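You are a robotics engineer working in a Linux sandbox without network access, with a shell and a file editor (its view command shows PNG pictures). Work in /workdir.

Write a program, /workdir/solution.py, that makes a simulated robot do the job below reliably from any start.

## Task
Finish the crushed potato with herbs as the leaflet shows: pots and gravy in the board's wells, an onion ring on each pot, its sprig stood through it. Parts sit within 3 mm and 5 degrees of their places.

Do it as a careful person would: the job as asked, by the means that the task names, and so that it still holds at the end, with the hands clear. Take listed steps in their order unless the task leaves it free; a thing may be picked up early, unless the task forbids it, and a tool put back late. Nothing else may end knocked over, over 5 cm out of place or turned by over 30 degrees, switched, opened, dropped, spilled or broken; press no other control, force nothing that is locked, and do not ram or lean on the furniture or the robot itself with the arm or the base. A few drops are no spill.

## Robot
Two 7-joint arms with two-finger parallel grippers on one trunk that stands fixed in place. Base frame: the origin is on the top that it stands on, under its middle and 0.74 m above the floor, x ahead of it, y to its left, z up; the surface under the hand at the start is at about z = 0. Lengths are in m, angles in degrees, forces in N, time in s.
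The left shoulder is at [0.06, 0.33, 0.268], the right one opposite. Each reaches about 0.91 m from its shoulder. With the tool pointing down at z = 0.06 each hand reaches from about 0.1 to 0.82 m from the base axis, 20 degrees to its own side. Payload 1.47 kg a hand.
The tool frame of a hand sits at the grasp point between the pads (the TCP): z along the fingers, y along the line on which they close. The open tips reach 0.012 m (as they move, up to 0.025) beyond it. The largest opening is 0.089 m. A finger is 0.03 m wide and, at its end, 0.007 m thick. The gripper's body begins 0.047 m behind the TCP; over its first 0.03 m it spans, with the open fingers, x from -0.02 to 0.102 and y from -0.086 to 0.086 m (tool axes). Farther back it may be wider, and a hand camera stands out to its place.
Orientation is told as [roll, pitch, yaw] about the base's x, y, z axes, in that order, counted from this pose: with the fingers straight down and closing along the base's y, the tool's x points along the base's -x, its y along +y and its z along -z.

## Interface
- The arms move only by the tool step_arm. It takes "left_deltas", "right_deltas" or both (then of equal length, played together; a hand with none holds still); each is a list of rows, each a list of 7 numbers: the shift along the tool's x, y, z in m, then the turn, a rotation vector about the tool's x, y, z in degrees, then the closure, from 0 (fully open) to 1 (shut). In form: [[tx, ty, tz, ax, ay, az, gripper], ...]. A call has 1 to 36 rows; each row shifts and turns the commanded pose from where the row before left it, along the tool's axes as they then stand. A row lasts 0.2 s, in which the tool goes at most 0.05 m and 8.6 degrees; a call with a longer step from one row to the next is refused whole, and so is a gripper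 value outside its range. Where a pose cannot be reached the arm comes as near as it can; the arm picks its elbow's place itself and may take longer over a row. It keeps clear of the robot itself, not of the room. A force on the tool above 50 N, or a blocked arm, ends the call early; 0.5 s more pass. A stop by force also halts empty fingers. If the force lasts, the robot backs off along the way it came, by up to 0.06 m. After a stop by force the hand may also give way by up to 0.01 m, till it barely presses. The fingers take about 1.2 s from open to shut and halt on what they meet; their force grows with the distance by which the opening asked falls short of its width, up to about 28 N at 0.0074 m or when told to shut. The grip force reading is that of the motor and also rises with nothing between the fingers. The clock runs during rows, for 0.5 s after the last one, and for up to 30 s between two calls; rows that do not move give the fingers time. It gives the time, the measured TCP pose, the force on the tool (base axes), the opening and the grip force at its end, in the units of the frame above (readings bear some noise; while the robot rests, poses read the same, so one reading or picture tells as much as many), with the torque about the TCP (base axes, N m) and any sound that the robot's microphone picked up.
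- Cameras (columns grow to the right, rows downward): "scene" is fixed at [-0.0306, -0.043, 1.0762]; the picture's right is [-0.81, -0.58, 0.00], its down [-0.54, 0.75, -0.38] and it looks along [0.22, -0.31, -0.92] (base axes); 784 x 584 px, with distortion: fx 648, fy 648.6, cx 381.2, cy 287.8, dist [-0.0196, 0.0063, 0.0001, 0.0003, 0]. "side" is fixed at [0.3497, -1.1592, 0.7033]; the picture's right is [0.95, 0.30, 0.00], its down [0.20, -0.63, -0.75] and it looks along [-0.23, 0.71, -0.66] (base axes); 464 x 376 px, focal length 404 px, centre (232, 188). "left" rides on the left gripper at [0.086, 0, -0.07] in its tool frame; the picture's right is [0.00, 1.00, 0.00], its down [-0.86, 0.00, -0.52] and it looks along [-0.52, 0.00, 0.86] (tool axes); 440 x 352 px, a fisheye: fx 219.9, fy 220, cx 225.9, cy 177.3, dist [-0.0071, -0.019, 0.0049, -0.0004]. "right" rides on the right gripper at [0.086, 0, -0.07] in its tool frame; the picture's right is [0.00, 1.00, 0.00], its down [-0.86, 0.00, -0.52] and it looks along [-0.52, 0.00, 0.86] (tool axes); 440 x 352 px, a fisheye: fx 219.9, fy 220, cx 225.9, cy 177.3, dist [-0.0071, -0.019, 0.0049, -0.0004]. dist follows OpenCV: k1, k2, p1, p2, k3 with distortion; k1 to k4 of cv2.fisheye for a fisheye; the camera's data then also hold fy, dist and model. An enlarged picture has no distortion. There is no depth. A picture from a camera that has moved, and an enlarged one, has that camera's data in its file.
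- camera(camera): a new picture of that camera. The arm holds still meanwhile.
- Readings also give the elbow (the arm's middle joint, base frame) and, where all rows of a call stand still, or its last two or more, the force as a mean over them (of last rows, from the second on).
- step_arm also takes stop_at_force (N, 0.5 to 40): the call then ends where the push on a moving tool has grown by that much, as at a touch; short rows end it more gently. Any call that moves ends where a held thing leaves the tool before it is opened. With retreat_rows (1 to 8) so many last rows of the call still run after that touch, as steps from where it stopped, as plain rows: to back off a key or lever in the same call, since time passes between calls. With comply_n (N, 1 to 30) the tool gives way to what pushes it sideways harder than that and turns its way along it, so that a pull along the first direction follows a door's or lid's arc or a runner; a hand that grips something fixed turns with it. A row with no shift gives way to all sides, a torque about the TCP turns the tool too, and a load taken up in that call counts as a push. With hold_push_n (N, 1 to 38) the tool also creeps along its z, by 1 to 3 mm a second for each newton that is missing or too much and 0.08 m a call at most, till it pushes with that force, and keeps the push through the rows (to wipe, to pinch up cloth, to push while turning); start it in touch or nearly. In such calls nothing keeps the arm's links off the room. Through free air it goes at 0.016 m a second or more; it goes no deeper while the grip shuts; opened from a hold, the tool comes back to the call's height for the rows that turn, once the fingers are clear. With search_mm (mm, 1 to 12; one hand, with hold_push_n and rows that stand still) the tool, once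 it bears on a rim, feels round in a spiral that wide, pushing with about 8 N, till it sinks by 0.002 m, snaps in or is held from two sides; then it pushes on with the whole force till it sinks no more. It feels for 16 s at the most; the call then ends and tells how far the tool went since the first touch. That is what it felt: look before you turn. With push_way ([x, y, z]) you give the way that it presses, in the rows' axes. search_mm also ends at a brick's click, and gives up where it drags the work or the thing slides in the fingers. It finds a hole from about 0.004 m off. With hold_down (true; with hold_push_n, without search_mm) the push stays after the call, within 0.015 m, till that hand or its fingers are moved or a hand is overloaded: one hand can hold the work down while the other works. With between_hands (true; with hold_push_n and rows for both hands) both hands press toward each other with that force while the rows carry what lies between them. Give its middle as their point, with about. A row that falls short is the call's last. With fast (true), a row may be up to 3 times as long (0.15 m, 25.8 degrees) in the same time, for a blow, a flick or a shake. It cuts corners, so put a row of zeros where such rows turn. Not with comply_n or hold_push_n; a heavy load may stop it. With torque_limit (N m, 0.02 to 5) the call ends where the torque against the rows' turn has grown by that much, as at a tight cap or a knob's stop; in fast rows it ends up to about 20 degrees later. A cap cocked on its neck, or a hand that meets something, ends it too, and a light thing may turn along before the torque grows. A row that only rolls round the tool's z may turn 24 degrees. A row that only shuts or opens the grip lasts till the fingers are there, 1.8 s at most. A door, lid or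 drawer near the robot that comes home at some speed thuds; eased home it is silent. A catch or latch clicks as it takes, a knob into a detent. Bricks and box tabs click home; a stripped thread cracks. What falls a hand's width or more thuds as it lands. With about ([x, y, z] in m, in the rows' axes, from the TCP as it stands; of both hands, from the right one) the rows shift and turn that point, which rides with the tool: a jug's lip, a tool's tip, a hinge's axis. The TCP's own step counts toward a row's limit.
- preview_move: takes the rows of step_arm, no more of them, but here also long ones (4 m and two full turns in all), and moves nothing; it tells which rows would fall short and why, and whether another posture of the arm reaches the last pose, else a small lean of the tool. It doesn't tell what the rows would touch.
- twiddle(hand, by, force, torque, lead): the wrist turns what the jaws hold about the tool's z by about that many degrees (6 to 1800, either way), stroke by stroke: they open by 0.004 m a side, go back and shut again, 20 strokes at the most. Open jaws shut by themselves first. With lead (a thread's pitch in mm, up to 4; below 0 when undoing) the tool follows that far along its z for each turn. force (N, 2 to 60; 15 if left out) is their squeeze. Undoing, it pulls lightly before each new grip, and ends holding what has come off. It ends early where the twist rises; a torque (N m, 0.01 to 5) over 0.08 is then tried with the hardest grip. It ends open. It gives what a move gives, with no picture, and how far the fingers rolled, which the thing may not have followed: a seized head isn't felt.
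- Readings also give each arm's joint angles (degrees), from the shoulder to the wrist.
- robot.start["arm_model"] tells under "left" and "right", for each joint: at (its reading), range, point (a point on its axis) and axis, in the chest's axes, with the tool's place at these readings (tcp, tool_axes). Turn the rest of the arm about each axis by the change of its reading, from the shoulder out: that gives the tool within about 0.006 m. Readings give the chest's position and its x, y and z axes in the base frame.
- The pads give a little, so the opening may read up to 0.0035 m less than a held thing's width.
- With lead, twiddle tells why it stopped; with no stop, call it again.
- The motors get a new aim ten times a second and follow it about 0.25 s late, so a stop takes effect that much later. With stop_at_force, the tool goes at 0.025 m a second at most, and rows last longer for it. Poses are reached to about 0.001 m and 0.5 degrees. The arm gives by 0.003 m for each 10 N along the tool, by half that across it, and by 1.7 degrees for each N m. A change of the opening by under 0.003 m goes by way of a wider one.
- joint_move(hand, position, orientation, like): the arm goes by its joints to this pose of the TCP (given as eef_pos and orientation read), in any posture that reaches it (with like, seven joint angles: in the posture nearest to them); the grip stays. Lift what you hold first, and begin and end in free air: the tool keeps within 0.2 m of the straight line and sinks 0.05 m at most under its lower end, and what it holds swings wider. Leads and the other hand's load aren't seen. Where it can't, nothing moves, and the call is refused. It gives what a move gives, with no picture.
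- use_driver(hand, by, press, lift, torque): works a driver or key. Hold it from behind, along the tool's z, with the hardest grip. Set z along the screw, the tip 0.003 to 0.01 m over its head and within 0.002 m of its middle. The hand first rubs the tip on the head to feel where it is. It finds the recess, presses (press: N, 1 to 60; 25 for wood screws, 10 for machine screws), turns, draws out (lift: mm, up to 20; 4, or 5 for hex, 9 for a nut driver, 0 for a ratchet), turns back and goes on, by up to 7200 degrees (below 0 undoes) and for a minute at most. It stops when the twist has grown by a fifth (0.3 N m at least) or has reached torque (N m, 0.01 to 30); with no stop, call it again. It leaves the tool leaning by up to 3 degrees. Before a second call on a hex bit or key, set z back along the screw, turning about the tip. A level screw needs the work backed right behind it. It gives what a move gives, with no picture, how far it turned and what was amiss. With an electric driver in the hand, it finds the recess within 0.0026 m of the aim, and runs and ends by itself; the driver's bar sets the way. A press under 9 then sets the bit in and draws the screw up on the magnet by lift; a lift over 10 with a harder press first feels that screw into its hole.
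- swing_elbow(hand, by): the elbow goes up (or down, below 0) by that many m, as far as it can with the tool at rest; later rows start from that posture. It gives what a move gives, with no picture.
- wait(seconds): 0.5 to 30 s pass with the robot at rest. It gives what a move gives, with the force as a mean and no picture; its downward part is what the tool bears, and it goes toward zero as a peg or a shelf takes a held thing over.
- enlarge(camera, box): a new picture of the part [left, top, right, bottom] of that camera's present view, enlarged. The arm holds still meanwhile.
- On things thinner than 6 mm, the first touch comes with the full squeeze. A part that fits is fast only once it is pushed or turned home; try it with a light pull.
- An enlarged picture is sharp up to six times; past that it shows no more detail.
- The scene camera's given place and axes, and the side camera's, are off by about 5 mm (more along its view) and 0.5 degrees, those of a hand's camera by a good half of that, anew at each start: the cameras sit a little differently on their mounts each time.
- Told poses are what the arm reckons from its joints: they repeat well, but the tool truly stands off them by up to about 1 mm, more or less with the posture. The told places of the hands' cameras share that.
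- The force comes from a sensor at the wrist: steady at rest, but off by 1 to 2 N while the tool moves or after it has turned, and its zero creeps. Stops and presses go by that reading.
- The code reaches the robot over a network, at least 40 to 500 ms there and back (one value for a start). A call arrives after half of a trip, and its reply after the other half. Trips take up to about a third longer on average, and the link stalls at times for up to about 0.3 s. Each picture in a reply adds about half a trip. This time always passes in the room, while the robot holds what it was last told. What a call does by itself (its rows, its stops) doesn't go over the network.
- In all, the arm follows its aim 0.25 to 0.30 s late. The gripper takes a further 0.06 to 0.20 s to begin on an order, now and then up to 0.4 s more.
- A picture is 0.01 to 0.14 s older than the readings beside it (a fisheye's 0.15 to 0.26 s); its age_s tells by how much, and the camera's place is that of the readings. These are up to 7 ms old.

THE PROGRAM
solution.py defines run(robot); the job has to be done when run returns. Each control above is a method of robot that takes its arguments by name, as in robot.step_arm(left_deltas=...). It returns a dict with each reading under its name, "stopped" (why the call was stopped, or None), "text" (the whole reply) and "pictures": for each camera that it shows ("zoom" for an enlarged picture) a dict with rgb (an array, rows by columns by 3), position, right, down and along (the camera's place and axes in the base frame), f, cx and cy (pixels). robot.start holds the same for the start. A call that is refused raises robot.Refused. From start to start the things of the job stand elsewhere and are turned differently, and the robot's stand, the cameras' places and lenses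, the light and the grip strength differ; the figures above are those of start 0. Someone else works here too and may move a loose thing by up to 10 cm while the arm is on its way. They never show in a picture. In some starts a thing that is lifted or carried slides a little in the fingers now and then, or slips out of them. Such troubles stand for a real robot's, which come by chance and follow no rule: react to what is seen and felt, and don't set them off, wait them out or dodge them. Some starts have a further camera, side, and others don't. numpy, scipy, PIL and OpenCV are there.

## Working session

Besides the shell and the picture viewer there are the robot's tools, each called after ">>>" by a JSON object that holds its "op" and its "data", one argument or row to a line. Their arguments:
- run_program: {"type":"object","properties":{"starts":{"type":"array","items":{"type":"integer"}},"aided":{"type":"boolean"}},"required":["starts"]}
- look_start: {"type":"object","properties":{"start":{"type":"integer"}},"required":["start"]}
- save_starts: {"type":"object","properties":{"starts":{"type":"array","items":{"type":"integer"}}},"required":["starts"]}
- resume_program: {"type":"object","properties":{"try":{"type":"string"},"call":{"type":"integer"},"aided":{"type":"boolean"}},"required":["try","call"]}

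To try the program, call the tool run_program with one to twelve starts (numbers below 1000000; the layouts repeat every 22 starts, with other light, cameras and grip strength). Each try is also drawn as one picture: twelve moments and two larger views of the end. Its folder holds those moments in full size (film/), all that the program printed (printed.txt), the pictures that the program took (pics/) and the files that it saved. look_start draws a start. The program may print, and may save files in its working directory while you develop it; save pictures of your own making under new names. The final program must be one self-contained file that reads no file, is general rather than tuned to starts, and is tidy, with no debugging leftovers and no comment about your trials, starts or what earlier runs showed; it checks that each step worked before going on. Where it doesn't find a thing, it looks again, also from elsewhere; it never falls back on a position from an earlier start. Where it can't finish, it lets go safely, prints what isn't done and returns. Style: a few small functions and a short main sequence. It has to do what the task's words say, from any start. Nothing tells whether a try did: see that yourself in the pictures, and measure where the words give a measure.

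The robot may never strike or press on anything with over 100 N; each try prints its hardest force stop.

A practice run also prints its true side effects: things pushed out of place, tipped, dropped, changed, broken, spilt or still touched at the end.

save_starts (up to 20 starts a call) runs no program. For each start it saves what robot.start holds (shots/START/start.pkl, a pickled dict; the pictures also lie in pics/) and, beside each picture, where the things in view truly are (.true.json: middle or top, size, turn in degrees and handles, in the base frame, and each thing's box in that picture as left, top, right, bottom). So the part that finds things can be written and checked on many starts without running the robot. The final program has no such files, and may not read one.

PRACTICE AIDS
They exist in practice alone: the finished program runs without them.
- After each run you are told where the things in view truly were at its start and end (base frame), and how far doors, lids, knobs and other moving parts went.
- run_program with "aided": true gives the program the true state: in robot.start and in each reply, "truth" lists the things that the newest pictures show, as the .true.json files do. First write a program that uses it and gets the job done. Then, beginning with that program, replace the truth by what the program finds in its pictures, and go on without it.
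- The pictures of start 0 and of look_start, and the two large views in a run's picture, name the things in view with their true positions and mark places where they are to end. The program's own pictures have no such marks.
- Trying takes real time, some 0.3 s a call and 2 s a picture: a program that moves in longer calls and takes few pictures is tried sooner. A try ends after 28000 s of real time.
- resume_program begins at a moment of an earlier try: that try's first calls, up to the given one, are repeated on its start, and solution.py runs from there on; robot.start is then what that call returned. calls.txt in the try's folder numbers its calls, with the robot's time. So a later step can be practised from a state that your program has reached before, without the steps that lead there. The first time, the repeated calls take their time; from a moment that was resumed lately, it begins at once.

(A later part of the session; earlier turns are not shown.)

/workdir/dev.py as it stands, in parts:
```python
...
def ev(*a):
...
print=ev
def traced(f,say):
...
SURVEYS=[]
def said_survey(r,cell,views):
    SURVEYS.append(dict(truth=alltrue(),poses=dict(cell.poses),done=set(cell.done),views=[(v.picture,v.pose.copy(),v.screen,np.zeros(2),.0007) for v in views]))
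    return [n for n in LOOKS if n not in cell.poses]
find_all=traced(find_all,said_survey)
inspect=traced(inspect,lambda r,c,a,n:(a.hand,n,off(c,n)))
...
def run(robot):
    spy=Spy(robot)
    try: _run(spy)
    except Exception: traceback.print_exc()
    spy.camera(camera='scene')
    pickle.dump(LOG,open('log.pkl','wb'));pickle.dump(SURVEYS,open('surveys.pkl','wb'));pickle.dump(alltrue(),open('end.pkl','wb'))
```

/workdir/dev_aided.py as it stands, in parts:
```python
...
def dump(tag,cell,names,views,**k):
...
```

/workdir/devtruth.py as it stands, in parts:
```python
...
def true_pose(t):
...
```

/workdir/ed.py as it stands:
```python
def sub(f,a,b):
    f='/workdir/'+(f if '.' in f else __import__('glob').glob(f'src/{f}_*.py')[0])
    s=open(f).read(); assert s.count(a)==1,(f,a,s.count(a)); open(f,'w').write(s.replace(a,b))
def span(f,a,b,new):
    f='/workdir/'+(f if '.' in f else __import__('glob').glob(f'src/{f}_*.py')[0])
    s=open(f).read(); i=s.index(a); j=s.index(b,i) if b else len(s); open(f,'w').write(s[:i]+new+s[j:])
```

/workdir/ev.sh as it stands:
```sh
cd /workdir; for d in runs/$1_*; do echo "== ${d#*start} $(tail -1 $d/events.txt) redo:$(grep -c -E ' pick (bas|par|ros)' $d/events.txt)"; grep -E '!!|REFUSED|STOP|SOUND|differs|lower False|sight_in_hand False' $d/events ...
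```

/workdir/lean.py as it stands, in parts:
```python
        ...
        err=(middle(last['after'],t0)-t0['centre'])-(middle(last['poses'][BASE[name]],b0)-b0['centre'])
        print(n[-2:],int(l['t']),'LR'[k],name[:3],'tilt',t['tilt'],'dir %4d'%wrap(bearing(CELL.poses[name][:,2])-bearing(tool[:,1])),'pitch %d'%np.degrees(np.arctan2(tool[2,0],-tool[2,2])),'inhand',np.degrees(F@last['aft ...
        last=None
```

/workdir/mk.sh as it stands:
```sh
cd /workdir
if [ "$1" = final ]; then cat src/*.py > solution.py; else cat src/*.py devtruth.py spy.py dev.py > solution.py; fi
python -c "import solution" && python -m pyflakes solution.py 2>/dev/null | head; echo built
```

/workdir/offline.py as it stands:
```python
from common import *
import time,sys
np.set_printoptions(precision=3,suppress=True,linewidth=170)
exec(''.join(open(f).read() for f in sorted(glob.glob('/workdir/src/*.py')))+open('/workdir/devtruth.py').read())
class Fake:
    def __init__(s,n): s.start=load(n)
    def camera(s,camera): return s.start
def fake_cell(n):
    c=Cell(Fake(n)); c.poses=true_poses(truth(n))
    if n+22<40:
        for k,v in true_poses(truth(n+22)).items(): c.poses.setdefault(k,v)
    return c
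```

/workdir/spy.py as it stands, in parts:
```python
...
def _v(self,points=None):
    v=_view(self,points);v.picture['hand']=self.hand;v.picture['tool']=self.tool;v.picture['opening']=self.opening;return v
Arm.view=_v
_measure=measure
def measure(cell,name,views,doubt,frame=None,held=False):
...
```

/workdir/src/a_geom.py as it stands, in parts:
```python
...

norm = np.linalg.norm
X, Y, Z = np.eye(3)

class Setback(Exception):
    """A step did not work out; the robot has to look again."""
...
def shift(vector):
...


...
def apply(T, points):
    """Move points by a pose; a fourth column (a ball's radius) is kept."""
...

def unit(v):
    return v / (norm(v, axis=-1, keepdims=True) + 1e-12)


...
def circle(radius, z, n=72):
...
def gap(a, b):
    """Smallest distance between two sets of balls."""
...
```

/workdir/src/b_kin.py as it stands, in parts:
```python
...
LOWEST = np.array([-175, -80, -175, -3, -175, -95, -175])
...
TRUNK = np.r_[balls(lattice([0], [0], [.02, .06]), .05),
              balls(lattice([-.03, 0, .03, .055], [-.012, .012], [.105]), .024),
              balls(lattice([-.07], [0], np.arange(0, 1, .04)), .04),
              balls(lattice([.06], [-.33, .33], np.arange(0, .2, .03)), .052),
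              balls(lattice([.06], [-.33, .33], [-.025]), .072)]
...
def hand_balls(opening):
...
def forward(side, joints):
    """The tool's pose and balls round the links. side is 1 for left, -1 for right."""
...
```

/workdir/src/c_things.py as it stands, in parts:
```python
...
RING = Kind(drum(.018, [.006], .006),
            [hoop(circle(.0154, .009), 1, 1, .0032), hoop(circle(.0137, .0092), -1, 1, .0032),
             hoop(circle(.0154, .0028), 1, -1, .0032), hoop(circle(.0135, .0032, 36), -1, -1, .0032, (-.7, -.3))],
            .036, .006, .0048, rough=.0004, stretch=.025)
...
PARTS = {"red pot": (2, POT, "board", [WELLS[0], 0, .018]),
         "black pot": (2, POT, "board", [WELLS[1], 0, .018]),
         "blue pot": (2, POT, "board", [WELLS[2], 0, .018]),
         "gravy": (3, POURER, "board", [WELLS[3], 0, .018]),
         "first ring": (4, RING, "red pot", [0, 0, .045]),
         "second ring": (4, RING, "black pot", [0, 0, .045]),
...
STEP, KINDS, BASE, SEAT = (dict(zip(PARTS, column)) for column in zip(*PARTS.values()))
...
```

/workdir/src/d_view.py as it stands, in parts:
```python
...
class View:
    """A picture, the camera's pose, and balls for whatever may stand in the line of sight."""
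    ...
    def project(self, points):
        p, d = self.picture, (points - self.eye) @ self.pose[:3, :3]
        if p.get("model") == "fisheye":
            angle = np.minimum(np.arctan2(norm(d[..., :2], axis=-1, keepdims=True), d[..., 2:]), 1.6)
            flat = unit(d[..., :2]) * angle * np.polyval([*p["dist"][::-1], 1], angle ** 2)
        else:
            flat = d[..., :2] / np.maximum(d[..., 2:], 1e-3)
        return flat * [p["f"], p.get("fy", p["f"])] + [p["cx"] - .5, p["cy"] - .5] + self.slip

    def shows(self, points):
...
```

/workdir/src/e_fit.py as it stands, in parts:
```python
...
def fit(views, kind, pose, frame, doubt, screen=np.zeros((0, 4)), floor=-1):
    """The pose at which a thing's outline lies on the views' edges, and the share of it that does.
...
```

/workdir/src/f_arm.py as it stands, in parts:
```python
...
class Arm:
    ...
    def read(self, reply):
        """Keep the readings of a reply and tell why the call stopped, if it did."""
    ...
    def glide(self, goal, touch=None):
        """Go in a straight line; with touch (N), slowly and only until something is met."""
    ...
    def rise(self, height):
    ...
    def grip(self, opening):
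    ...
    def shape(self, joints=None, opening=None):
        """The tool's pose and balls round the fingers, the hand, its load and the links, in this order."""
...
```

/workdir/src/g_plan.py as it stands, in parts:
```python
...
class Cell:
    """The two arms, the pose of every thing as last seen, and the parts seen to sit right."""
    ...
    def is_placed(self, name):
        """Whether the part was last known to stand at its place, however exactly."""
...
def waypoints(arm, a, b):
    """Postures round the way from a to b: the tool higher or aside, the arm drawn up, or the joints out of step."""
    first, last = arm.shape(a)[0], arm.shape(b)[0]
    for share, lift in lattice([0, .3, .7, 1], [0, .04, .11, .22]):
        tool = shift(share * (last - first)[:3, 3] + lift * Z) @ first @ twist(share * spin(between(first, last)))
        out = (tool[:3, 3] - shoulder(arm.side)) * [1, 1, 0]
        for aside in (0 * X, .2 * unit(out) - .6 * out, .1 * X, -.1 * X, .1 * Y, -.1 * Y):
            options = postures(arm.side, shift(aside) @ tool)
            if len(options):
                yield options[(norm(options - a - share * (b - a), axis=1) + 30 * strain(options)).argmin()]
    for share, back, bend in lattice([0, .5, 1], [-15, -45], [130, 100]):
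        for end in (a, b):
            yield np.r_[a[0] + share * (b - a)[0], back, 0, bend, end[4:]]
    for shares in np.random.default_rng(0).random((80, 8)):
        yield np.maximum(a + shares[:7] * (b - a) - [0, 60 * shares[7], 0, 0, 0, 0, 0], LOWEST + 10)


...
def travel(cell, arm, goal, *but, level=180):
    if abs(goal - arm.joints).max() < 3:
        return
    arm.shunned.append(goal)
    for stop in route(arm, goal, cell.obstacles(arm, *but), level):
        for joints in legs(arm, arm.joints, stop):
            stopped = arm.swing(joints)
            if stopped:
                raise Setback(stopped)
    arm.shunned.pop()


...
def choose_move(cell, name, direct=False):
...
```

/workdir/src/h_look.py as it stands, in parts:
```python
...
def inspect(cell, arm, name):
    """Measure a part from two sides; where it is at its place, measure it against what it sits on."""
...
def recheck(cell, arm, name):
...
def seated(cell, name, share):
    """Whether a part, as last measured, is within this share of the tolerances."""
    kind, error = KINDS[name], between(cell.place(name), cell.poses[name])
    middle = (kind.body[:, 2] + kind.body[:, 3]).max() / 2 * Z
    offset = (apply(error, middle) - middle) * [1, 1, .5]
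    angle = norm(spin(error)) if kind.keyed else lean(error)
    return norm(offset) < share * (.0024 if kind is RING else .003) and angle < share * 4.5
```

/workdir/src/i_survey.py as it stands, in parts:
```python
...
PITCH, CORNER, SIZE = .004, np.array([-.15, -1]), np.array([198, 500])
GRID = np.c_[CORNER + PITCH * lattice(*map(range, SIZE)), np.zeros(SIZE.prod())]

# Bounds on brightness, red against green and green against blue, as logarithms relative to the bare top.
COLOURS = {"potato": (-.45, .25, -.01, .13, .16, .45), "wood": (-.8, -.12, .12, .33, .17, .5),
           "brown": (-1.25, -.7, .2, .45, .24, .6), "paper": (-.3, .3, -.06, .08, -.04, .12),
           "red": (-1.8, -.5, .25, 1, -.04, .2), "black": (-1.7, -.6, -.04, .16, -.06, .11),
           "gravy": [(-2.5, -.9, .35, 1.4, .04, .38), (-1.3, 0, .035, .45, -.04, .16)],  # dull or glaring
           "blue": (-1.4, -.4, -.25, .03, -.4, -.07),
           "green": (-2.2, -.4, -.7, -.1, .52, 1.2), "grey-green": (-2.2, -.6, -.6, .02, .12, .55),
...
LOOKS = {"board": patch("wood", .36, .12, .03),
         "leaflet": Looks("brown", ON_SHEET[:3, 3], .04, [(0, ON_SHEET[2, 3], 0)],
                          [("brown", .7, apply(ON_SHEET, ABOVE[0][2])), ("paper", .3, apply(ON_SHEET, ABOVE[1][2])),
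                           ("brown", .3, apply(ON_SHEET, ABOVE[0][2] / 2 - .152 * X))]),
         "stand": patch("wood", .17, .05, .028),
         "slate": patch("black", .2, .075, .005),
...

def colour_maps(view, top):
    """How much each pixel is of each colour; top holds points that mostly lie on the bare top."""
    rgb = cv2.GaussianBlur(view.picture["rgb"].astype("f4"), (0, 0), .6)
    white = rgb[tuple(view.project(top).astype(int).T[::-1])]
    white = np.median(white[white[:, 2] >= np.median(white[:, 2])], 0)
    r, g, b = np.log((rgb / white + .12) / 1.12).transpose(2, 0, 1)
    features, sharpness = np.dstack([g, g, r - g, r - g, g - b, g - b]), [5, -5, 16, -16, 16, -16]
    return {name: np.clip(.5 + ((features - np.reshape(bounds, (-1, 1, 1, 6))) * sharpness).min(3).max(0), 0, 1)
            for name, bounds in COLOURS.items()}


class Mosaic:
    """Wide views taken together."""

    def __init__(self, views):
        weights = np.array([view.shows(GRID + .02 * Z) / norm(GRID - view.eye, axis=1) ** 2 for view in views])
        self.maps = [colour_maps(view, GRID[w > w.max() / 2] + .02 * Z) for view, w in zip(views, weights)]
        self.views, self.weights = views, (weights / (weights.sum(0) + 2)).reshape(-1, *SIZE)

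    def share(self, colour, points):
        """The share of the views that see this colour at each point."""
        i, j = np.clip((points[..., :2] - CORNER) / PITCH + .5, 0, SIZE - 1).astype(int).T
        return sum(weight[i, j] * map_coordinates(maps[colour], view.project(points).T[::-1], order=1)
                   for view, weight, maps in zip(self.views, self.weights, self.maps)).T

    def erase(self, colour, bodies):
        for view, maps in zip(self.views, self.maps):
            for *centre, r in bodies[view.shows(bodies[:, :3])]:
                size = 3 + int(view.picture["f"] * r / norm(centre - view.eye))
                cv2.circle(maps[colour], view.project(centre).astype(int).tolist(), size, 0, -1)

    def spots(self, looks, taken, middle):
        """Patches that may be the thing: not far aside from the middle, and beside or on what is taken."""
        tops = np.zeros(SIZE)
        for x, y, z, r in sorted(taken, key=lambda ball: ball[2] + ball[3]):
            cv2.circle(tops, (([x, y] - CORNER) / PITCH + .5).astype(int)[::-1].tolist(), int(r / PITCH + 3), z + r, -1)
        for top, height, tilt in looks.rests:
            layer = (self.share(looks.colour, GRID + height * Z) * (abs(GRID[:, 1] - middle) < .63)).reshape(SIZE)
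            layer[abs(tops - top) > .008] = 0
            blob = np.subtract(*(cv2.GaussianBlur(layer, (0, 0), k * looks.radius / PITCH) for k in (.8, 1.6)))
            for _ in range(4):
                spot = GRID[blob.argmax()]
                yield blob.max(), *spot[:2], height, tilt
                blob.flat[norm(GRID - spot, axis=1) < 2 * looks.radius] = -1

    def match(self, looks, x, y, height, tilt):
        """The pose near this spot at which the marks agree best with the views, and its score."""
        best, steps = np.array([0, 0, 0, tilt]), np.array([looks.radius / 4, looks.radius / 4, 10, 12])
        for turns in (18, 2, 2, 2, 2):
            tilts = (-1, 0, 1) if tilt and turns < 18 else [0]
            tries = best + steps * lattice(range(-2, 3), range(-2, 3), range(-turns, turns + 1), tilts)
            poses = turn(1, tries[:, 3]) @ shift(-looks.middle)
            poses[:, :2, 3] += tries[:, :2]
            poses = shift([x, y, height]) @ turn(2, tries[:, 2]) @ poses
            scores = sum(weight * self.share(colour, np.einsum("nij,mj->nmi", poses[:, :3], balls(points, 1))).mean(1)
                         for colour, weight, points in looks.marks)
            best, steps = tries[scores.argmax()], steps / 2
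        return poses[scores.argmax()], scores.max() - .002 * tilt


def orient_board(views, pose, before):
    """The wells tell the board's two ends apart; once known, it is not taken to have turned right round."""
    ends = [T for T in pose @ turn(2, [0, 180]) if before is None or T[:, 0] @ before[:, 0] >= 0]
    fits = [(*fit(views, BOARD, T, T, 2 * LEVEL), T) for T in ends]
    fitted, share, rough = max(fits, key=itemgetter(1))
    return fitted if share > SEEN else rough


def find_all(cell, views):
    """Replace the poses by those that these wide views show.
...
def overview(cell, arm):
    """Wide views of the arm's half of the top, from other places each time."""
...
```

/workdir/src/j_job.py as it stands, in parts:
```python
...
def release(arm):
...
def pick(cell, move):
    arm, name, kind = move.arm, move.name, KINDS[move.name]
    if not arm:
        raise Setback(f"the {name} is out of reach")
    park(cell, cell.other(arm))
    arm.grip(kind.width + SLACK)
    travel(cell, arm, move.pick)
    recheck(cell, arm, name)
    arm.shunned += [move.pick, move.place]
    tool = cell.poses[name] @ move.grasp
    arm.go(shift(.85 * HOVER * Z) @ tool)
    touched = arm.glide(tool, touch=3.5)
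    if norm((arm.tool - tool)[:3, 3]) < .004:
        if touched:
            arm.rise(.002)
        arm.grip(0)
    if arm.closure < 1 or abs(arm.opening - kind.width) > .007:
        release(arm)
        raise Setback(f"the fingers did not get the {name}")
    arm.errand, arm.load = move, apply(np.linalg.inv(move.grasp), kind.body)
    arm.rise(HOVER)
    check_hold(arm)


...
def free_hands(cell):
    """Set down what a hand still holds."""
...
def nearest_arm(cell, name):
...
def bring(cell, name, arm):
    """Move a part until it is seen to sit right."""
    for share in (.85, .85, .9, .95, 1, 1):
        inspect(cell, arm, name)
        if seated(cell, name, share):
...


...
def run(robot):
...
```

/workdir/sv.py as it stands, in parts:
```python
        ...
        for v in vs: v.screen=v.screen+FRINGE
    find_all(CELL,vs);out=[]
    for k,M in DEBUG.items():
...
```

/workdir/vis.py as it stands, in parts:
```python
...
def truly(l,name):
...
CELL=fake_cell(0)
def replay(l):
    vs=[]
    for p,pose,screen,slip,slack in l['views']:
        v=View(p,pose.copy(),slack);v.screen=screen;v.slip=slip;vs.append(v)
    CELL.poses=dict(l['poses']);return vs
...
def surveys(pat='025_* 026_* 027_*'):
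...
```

```bash
cd /workdir && sed -i "s/'tilt',t\['tilt'\],/'tilt',t['tilt'],'%.1f'%lean(between(place,CELL.poses[name])),/; s/,'potmove'.*/)/" lean.py; python lean.py '028_*' | sed 's/  */ /g'; cat > t.py <<'EOF'
exec(open('vis.py').read())
import resource,cProfile,pstats
(n,l),=surveys('028_start72');print(resource.getrusage(0).ru_maxrss>>10)
vs=replay(l);CELL.poses={}
cProfile.run('find_all(CELL,vs)','p.prof');print(resource.getrusage(0).ru_maxrss>>10)
pstats.Stats('p.prof').sort_stats('cumtime').print_stats(16)
EOF
OMP_NUM_THREADS=1 python t.py | cut -c1-110
```

```text
72 733 R bas tilt 2 3.6 dir 6 pitch -37 inhand [-0.5 0.1] relerr [0.4 0.9 0.9]
72 934 R par tilt 3 4.3 dir -26 pitch -44 inhand [0.3 0.5] relerr [0.3 1.4 1.5]
72 1018 R par tilt 7 6.7 dir -61 pitch -30 inhand [-0.1 2.3] relerr [ 0.6 -0.8 -0.1]
72 1099 R par tilt 2 3.8 dir -7 pitch -20 inhand [0.3 0.1] relerr [ 0.3 -0.6 0.2]
72 1204 R ros tilt 7 6.9 dir 89 pitch -10 inhand [ 0.4 -0.7] relerr [ 0.9 -0.4 2.3]
72 1289 L ros tilt 2 3.1 dir 9 pitch 0 inhand [1.1 1.4] relerr [-0.3 -0.3 0.4]
73 866 L bas tilt 2 3.1 dir 25 pitch -52 inhand [-0.2 -0.7] relerr [0.7 0.4 1. ]
73 988 L par tilt 4 4.5 dir 1 pitch -67 inhand [ 0. -0.5] relerr [-0.7 0.3 0.3]
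73 1067 L par tilt 3 3.6 dir 17 pitch -9 inhand [ 0.2 -0.8] relerr [0.4 0. 1.1]
73 1159 L ros tilt 6 6.3 dir -8 pitch 0 inhand [-0.9 0.1] relerr [0.8 0.8 1.7]
73 1280 R ros tilt 2 3.7 dir 5 pitch -10 inhand [0. 0.1] relerr [0.1 0.2 0.4]
73 1361 L ros tilt 7 6.7 dir -35 pitch 0 inhand [-0.3 -1.4] relerr [-0.3 1.1 1.4]
73 1431 L ros tilt 4 4.5 dir -10 pitch -9 inhand [-0.4 0.1] relerr [ 0.2 -0.4 1.2]
73 1509 R ros tilt 5 5.5 dir -28 pitch -10 inhand [0.2 1. ] relerr [-0.3 -0. -0.1]
73 1647 R ros tilt 2 3.7 dir -2 pitch 0 inhand [-0.6 -0. ] relerr [-0.8 0.8 1.2]
73 1731 R ros tilt 3 3.9 dir 4 pitch 20 inhand [-0.3 -1.2] relerr [0.3 0.2 0.2]
73 1916 L ros tilt 2 3.5 dir 7 pitch 9 inhand [ 0.4 -0.7] relerr [ 1.3 -0. 2.1]
74 756 R par tilt 3 4.3 dir 5 pitch 59 inhand [ 0.4 -0.9] relerr [-0.2 1. 2.6]
74 887 R par tilt 3 3.6 dir 14 pitch 0 inhand [-0.3 -1.3] relerr [-1.1 0.3 2.5]
74 991 R ros tilt 3 3.6 dir -1 pitch -20 inhand [-0.4 1. ] relerr [-0.1 -0.8 0.5]
74 1075 R ros tilt 2 2.8 dir -17 pitch -20 inhand [0.8 1.2] relerr [-0.1 -0.3 0.4]
74 1189 R bas tilt 7 6.6 dir 1 pitch -52 inhand [0.1 0.4] relerr [-0. 0.4 1.7]
74 1264 R bas tilt 2 3.5 dir 13 pitch -10 inhand [ 1.2 -0.5] relerr [-1.1 -0.3 1.5]
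75 570 L ros tilt 2 3.3 dir -2 pitch 0 inhand [-0.4 1. ] relerr [-1. -0.1 0. ]
75 742 L bas tilt 2 3.0 dir -7 pitch -52 inhand [-0.6 1.2] relerr [-0. 1.1 0.8]
75 843 L par tilt 7 6.6 dir -80 pitch -45 inhand [-0.4 0.6] relerr [0.2 1. 1.1]
75 908 L par tilt 2 3.4 dir 9 pitch -10 inhand [-2. 0.3] relerr [-0. -0.6 1.7]
76 735 R bas tilt 2 3.4 dir 16 pitch -45 inhand [-0.7 0.1] relerr [0.1 0.6 1.2]
76 902 R par tilt 2 3.2 dir -23 pitch 60 inhand [ 0.5 -0. ] relerr [0.5 0.6 1.6]
76 1012 L ros tilt 3 3.5 dir 0 pitch 0 inhand [-1. 0.9] relerr [-0.8 0.2 1.4]
76 1095 R ros tilt 7 6.8 dir -34 pitch 0 inhand [-0.6 1.2] relerr [-1. 0.3 0.6]
76 1183 L ros tilt 2 3.3 dir 0 pitch 9 inhand [0.2 0.1] relerr [-0.2 0. 0.4]
77 578 R par tilt 3 4.3 dir 3 pitch 59 inhand [-1. -1.2] relerr [-0.1 -1.1 0.2]
77 651 L par tilt 2 3.4 dir -16 pitch -10 inhand [-0.4 0. ] relerr [0. 0.3 1.8]
77 725 L ros tilt 2 3.5 dir 16 pitch 0 inhand [ 0.6 -0.2] relerr [ 0.9 -0. 1.7]
77 824 R bas tilt 2 3.5 dir -16 pitch 59 inhand [-0.8 0.8] relerr [ 1.1 -0. 1.8]
78 497 R bas tilt 3 3.8 dir 33 pitch 67 inhand [-0.5 -1.5] relerr [-0.7 -0.3 1.1]
78 557 R ros tilt 7 6.5 dir 105 pitch 0 inhand [ 1.3 -0.1] relerr [-0.6 -0.5 0.4]
78 612 R ros tilt 2 3.1 dir 16 pitch 0 inhand [-0.4 0.1] relerr [ 0.1 -1.1 0.1]
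78 749 L par tilt 2 3.4 dir -9 pitch -67 inhand [-0.6 -0. ] relerr [-0.2 -0.9 -0.2]
83 737 L bas tilt 2 3.4 dir -10 pitch -67 inhand [-0.4 0.4] relerr [0.2 0.5 0.4]
83 835 R par tilt 2 3.6 dir -18 pitch 67 inhand [-0.2 3.1] relerr [-0. 1.4 0.8]
83 921 R ros tilt 3 3.9 dir -10 pitch -9 inhand [ 0.6 -0. ] relerr [-0.5 -0.6 0.6]
83 992 L ros tilt 2 3.4 dir 13 pitch 0 inhand [ 0.6 -1.3] relerr [ 0.4 -0.8 0.2]
98
454
Wed Dec 23 09:05:01 2026    p.prof

         1615727 function calls (1614308 primitive calls) in 30.266 seconds

   Ordered by: cumulative time
   List reduced from 241 to 16 due to restriction <16>

   ncalls  tottime  percall  cumtime  percall filename:lineno(function)
        1    0.000    0.000   30.266   30.266 {built-in method builtins.exec}
        1    0.000    0.000   30.266   30.266 <string>:1(<module>)
        1    0.003    0.003   30.266   30.266 <string>:1058(find_all)
 1883/478    0.117    0.000   21.634    0.045 {built-in method builtins.sum}
     1451    0.208    0.000   21.087    0.015 <string>:1009(share)
    15961    1.038    0.000   20.620    0.001 <string>:1012(<genexpr>)
    22793    5.766    0.000   15.545    0.001 <string>:296(project)
       51    0.001    0.000   14.221    0.279 {built-in method builtins.max}
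      100    0.001    0.000   14.220    0.142 <string>:1070(<genexpr>)
       86    0.041    0.000   14.220    0.165 <string>:1035(match)
     1835    0.024    0.000   14.042    0.008 <string>:1044(<genexpr>)
1121/1107    0.004    0.000    8.751    0.008 {built-in method builtins.sorted}
      198    0.309    0.002    8.750    0.044 <string>:1021(spots)
    61153    5.874    0.000    5.874    0.000 {method 'reduce' of 'numpy.ufunc' objects}
    26267    1.343    0.000    5.074    0.000 <string>:64(unit)
```

```bash
cd /workdir && grep -h REFUSED runs/02[78]*/events.txt runs/027*/printed.txt | sed 's/.*hand//' | sort -u | cut -c1-220; cat > t.py <<'EOF'
exec(open('offline.py').read())
for a,b in [([73,-67,19,115,5,124,84],[136,-53,8,114,-9,126,135]),([12,-61,14,143,-115,-27,-8],[24,-57,15,137,-145,-20,22]),([43,-70,2,131,1,97,-21],[-8,-46,12,113,-158,-93,122]),([63,-88,3,141,-25,96,-6],[-11,-60,-1,123,-161,-80,110]),([25,-91,7,145,20,99,62],[71,-54,6,128,175,-78,-78]),([-20,-91,19,139,50,125,111],[17,-78,21,143,37,99,135])]:
    for q in a,b:
        T,l=forward(-1,np.array(q,float));h=apply(T,hand_balls(.08))
        print(T[:3,3],'elbow',l[3,:3],'wrist',l[8,:3],'hand-upper %.3f hand-fore %.3f trunk %.3f'%(gap(h,l[:4]),gap(h,l[4:8]),gap(np.r_[h,l[3:]],TRUNK)))
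    print()
EOF
python t.py; grep -B3 -A3 'has been moved' runs/028_start73/events.txt
```

```text
': 'right', 'position': array([ 0.376, -0.619,  0.211]), 'orientation': array([-30.659,  28.156, 106.082]), 'like': array([-42.061, -23.473,   0.936, 156.294,  57.676,  14.71 , -27.4  ])}
': 'right', 'position': array([0.239, 0.016, 0.542]), 'orientation': array([ 88.624,   0.889, -37.946]), 'like': array([ 40.078, -54.021,   4.56 , 143.268, -98.729,  -9.494,  13.25 ])}
: left position: array[0.476 0.157 0.238] orientation: array[-29.847 32.617 128.213] like: array[ 20.512 -22.671 0.231 152.865 -53.914 13.159 27. ]}
: right position: array[ 0.417 -0.585 0.156] orientation: array[ 30.841 4.16  -172.956] like: array[-25.323 -9.607 -4.74  146.901 -50.75  29.682 6.1 ]}
: right position: array[ 0.529 -0.752 0.235] orientation: array[-50.251 3.964 70.534] like: array[-49.6  11.65  9.55  117.  77.152 12.433 -4.85 ]}
: right position: array[0.223 0.073 0.106] orientation: array[ 10.731 30.254 -91.257] like: array[ 59.593 -2.781 5.491 160.372 -11.008 -9.676 -9.3 ]}
[-0.013 -0.25   0.467] elbow [-0.03  -0.564  0.428] wrist [-0.079 -0.345  0.698] hand-upper 0.110 hand-fore 0.029 trunk 0.137
[-0.011 -0.252  0.471] elbow [ 0.201 -0.476  0.486] wrist [-0.02  -0.33   0.717] hand-upper 0.111 hand-fore 0.031 trunk 0.141

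[ 0.27  -0.032  0.487] elbow [-0.169 -0.366  0.455] wrist [ 0.135 -0.235  0.572] hand-upper 0.194 hand-fore 0.060 trunk 0.166
[ 0.269 -0.032  0.487] elbow [-0.145 -0.406  0.47 ] wrist [ 0.116 -0.208  0.598] hand-upper 0.194 hand-fore 0.065 trunk 0.164

[ 0.174 -0.207  0.451] elbow [-0.129 -0.504  0.418] wrist [ 0.055 -0.318  0.651] hand-upper 0.135 hand-fore 0.062 trunk 0.200
[ 0.178 -0.209  0.456] elbow [-0.112 -0.295  0.508] wrist [ 0.175 -0.263  0.708] hand-upper 0.123 hand-fore -0.014 trunk 0.168

[ 0.199 -0.273  0.451] elbow [-0.075 -0.588  0.331] wrist [ 0.016 -0.379  0.598] hand-upper 0.111 hand-fore 0.065 trunk 0.186
[ 0.198 -0.276  0.455] elbow [-0.163 -0.287  0.46 ] wrist [ 0.1   -0.345  0.684] hand-upper 0.113 hand-fore 0.003 trunk 0.173

[ 0.115 -0.19   0.395] elbow [-0.209 -0.448  0.315] wrist [-0.013 -0.322  0.577] hand-upper 0.057 hand-fore 0.055 trunk 0.162
[ 0.111 -0.188  0.4  ] elbow [-0.012 -0.523  0.482] wrist [ 0.056 -0.222  0.65 ] hand-upper 0.060 hand-fore 0.005 trunk 0.141

[ 0.099 -0.098  0.361] elbow [-0.21  -0.213  0.313] wrist [ 0.012 -0.196  0.584] hand-upper 0.077 hand-fore 0.029 trunk 0.089
[ 0.102 -0.1    0.36 ] elbow [-0.21  -0.393  0.377] wrist [ 0.024 -0.221  0.574] hand-upper 0.077 hand-fore 0.056 trunk 0.091

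 1719 put cpu 4
 1732 inspect right rosemary seat [-0.1 -0.5 0. ] lean 3.9 yaw -0.0 | err [-0.3 0.1 -0.2] tilt 3.0 share 0.95 cpu 2
 1732 choose_move rosemary left 1.1 True cpu 2
 1752  !! pick the rosemary has been moved
 1752 Setback: the rosemary has been moved
 1799 find_all [] cpu 14
 1799 choose_move rosemary left 0.7 True cpu 2
 1834 inspect left rosemary seat [-0.3 -0.5 0. ] lean 3.9 yaw -0.0 | err [-0.3 0.1 -0.2] tilt 3.0 share 0.74 cpu 3
```

```bash
cd /workdir && python - <<'EOF'
from ed import *
import re,glob
sub('a',"norm = np.linalg.norm\n","")
sub('a','''def unit(v):
    return v / (norm(v, axis=-1, keepdims=True) + 1e-12)
''','''def norm(v):
    return np.sqrt(np.einsum("...i,...i", v, v))


def unit(v):
    return v / (norm(v)[..., None] + 1e-12)
''')
sub('d',"norm(d[..., :2], axis=-1, keepdims=True)","norm(d[..., :2])[..., None]")
for f in glob.glob('src/*.py'):
    s=open(f).read();t=re.sub(r", axis=[12]\)",")",s);open(f,'w').write(t)
span('i',"    def __init__(self, views):","    def erase(",'''    def __init__(self, views):
        weights = np.array([[view.shows(row + .02 * Z) / norm(row - view.eye) ** 2 for row in GRID] for view in views])
        self.maps = [colour_maps(view, GRID[w > w.max() / 2] + .02 * Z) for view, w in zip(views, weights)]
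        self.views, self.weights = views, weights / (weights.sum(0) + 2)

    def share(self, colour, points):
        """The share of the views that see this colour at each point, the nearer ones counting more."""
        total, cells = np.zeros(points.shape[:-1]), np.clip(grid_cell(points), 0, SIZE - 1)
        for view, weight, maps in zip(self.views, self.weights[:, cells[..., 0], cells[..., 1]], self.maps):
            pixels = view.project(points[weight > 0])
            total[weight > 0] += weight[weight > 0] * map_coordinates(maps[colour], pixels.T[::-1], order=1)
        return total

''')
sub('i',"np.zeros(SIZE.prod())]\n","np.zeros(SIZE.prod())].reshape(*SIZE, 3)\n")
sub('i','''def colour_maps(''','''def grid_cell(points):
    return np.rint((points[..., :2] - CORNER) / PITCH).astype(int)


def colour_maps(''')
span('i',"    features, sharpness =","class Mosaic",'''    features, sharpness = np.array([g, g, r - g, r - g, g - b, g - b]), np.float32([[[5, -5, 16, -16, 16, -16]]]).T
    depths = {name: ((features - np.float32(bounds).reshape(-1, 6, 1, 1)) * sharpness).min(1).max(0)
              for name, bounds in COLOURS.items()}
    return {name: np.clip(.5 + depth, 0, 1) for name, depth in depths.items()}


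''')
span('i',"        for x, y, z, r in sorted(taken","    def match(",'''        for ball in sorted(taken, key=lambda ball: ball[2:].sum()):
            cv2.circle(tops, grid_cell(ball)[::-1].tolist(), int(ball[3] / PITCH + 3), ball[2:].sum(), -1)
        for top, height, tilt in looks.rests:
            layer, possible = np.zeros(SIZE), (abs(tops - top) < .008) & (abs(GRID[..., 1] - middle) < .63)
            layer[possible] = self.share(looks.colour, GRID[possible] + height * Z)
            blob = np.subtract(*(cv2.GaussianBlur(layer, (0, 0), k * looks.radius / PITCH) for k in (.8, 1.6)))
            for _ in range(4):
                spot = GRID.reshape(-1, 3)[blob.argmax()]
                yield blob.max(), *spot[:2], height, tilt
                blob[norm(GRID - spot) < 2 * looks.radius] = -1

''')
sub('g',"yield np.maximum(a + shares[:7] * (b - a) - [0, 60 * shares[7], 0, 0, 0, 0, 0], LOWEST + 10)",'''joints = a + shares[:7] * (b - a)
        joints[1] += shares[7] * (-50 - joints[1])
        yield joints''')
sub('g','''            if stopped:
                raise Setback(stopped)
''','''            if stopped or abs(arm.shape()[1] - arm.shape(joints)[1]).max() > .08:
                raise Setback(stopped or f"the {arm.hand} arm took another posture")
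''')
sub('j',"    recheck(cell, arm, name)\n","    if not cell.is_placed(name):\n        recheck(cell, arm, name)\n")
sub('j',"for share in (.85, .85, .9, .95, 1, 1):","for share in (.9, .9, .95, .95, 1, 1, 1):")
sub('h',"return norm(offset) < share * (.0024 if kind is RING else .003) and angle < share * 4.5","return norm(offset) < share * (.0024 if kind is RING else .003) and angle < share * 4.6")
EOF
grep -n "axis=" src/*.py; cat > t.py <<'EOF'
exec(open('vis.py').read())
import resource,cProfile,pstats
(n,l),=surveys('028_start72');print(resource.getrusage(0).ru_maxrss>>10)
vs=replay(l);CELL.poses={}
cProfile.run('find_all(CELL,vs)','p.prof');print(resource.getrusage(0).ru_maxrss>>10)
print({k:round(1e3*norm((T-l['poses'][k])[:3,3])) for k,T in CELL.poses.items()})
pstats.Stats('p.prof').sort_stats('cumtime').print_stats(12)
EOF
OMP_NUM_THREADS=1 python t.py | cut -c1-250 | grep -v '^$'
```

```text
src/c_things.py:23:    return np.c_[points, unit(np.gradient(points, axis=0)), unit(out + 0 * points),
src/d_view.py:29:        dy, dx = np.gradient(tone, axis=(0, 1))
98
345
{'board': 0, 'leaflet': 0, 'stand': 0, 'slate': 0, 'red pot': 0, 'blue pot': 0, 'black pot': 0, 'gravy': 0, 'first ring': 0, 'second ring': 0, 'third ring': 0, 'parsley': 0, 'rosemary': 0, 'basil': 0}
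Wed Dec 23 09:06:01 2026    p.prof
         1817978 function calls (1817964 primitive calls) in 13.656 seconds
   Ordered by: cumulative time
   List reduced from 231 to 12 due to restriction <12>
   ncalls  tottime  percall  cumtime  percall filename:lineno(function)
        1    0.000    0.000   13.656   13.656 {built-in method builtins.exec}
        1    0.000    0.000   13.656   13.656 <string>:1(<module>)
        1    0.003    0.003   13.656   13.656 <string>:1070(find_all)
     1451    1.794    0.001    6.790    0.005 <string>:1019(share)
       51    0.000    0.000    6.708    0.132 {built-in method builtins.max}
      100    0.001    0.000    6.708    0.067 <string>:1082(<genexpr>)
       86    0.030    0.000    6.707    0.078 <string>:1047(match)
      432    0.004    0.000    6.581    0.015 {built-in method builtins.sum}
     1835    0.014    0.000    6.577    0.004 <string>:1056(<genexpr>)
        1    0.000    0.000    4.381    4.381 <string>:1062(orient_board)
        2    0.019    0.009    4.381    2.190 <string>:380(fit)
     2196    1.889    0.001    3.826    0.002 <string>:352(slide_search)
```

```bash
cd /workdir && python - <<'EOF'
from ed import *
sub('i','''    fits = [(*fit(views,''','''    views = sorted(views, key=lambda view: norm(view.eye - pose[:3, 3]))[:5]
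    fits = [(*fit(views,''')
sub('spy.py',"v.picture['opening']=self.opening;return v","""v.picture['opening']=self.opening
    import os;os.makedirs('raw',exist_ok=True)
    STATE['n']=STATE.get('n',0)+1;v.picture['png']=cv2.imencode('.jpg',v.picture['rgb'],[cv2.IMWRITE_JPEG_QUALITY,98,cv2.IMWRITE_JPEG_SAMPLING_FACTOR,cv2.IMWRITE_JPEG_SAMPLING_FACTOR_444])[1];v.small={k:x for k,x in v.picture.items() if k!='rgb'};return v""".replace("    import os;os.makedirs('raw',exist_ok=True)\n",""))
sub('spy.py',"views=[(v.picture,","views=[(v.small,")
sub('dev.py',"views=[(v.picture,","before=STATE['before'],views=[(v.small,")
sub('dev.py',"find_all=traced(find_all,said_survey)","""_fa=find_all
def find_all(cell,views): STATE['before']=dict(cell.poses);return _fa(cell,views)
find_all=traced(find_all,said_survey)""")
sub('dev.py',"    return [n for n in LOOKS if n not in cell.poses]","""    pickle.dump(SURVEYS,open('surveys.pkl','wb'))
    bad=[]
    for n in cell.poses if TRUE else []:
        if n!='leaflet':
            t=truly(cell,n);e=norm(apply(cell.poses[n],[0,0,t['size'][2]/2])-t['centre'])
            if e>.012: bad.append('%s off %d tilt %d z %d'%(n,1e3*e,t['tilt'],1e3*t['centre'][2]))
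    return [n for n in LOOKS if n not in cell.poses],'WRONG' if bad else '',bad""")
sub('vis.py',"        v=View(p,pose.copy(),slack)","        if 'rgb' not in p: p=dict(p,rgb=cv2.imdecode(p['png'],1))\n        v=View(p,pose.copy(),slack)")
sub('ev.sh',"'!!|","'!!|WRONG|not found|DROP|")
sub('mk.sh',"dev.py >","dev.py $1 >")
EOF
cat > drops.py <<'EOF'
RNG=np.random.default_rng();TRIED=set()
_carry=carry;_swing=Arm.swing
def drop(arm):
    name=arm.errand.name;arm.grip(arm.opening+.006);arm.grip(0);arm.robot.camera(camera='scene');arm.robot.camera(camera=arm.hand)
    STATE['cell'].poses[name]=arm.tool@np.linalg.inv(arm.errand.grasp)
    t=truly(STATE['cell'],name);ev('DROP',name,t['centre'],t['tilt'],'board frame',apply(np.linalg.inv(STATE['cell'].poses['board']),t['centre']).round(3));STATE['lost']=0
    raise Setback('dropped')
def carry(cell,move):
    STATE['cell']=cell
    _carry(cell,move)
    if move.name not in TRIED and move.final:
        TRIED.add(move.name)
        if RNG.random()<CHANCE[STEP[move.name]]:
            move.arm.glide(shift(np.r_[RNG.uniform(-.04,.04,2),.02]*(RNG.random()<.7))@move.arm.tool);drop(move.arm)
_survey=survey
def survey(cell):
    STATE['lost']=STATE.get('lost',0)+1
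    if STATE['lost']>2: raise Setback('enough')
    _survey(cell)
CHANCE={2:.3,3:.3,4:.6,5:.6}
EOF
bash mk.sh drops.py
```

```text
built
```

```bash
cd /workdir && cat > exp5.py <<'EOF'
RNG=np.random.default_rng()
def _run(robot):
    cell=Cell(robot)
    for arm in cell.arms: arm.rise(max(0,.35-arm.tool[2,3]))
    survey(cell)
    early=RNG.random()<.45
    for name in list(PARTS)[:4 if early else 10]:
      try:
        if STEP[name]<4 and not early: bring(cell,name,nearest_arm(cell,name));continue
        inspect(cell,nearest_arm(cell,name),name);move=choose_move(cell,name,direct=True);pick(cell,move);carry(cell,move);arm=move.arm
        arm.glide(shift(np.r_[RNG.uniform(-.04,.04,2),.02]*(RNG.random()<.7))@arm.tool)
        cell.poses[name]=arm.tool@np.linalg.inv(move.grasp)
        release(arm);robot.camera(camera='scene');robot.camera(camera=arm.hand)
        t=truly(cell,name);ev('DROP',name,t['tilt'],'board frame',apply(np.linalg.inv(cell.poses['board']),t['centre']).round(3))
        cell.poses[name]=true_pose(t)
      except Setback as e: free_hands(cell)
    views=[v for arm in cell.arms for v in overview(cell,arm)]
    find_all(cell,views)
EOF
bash mk.sh exp5.py
```

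```text
built
```

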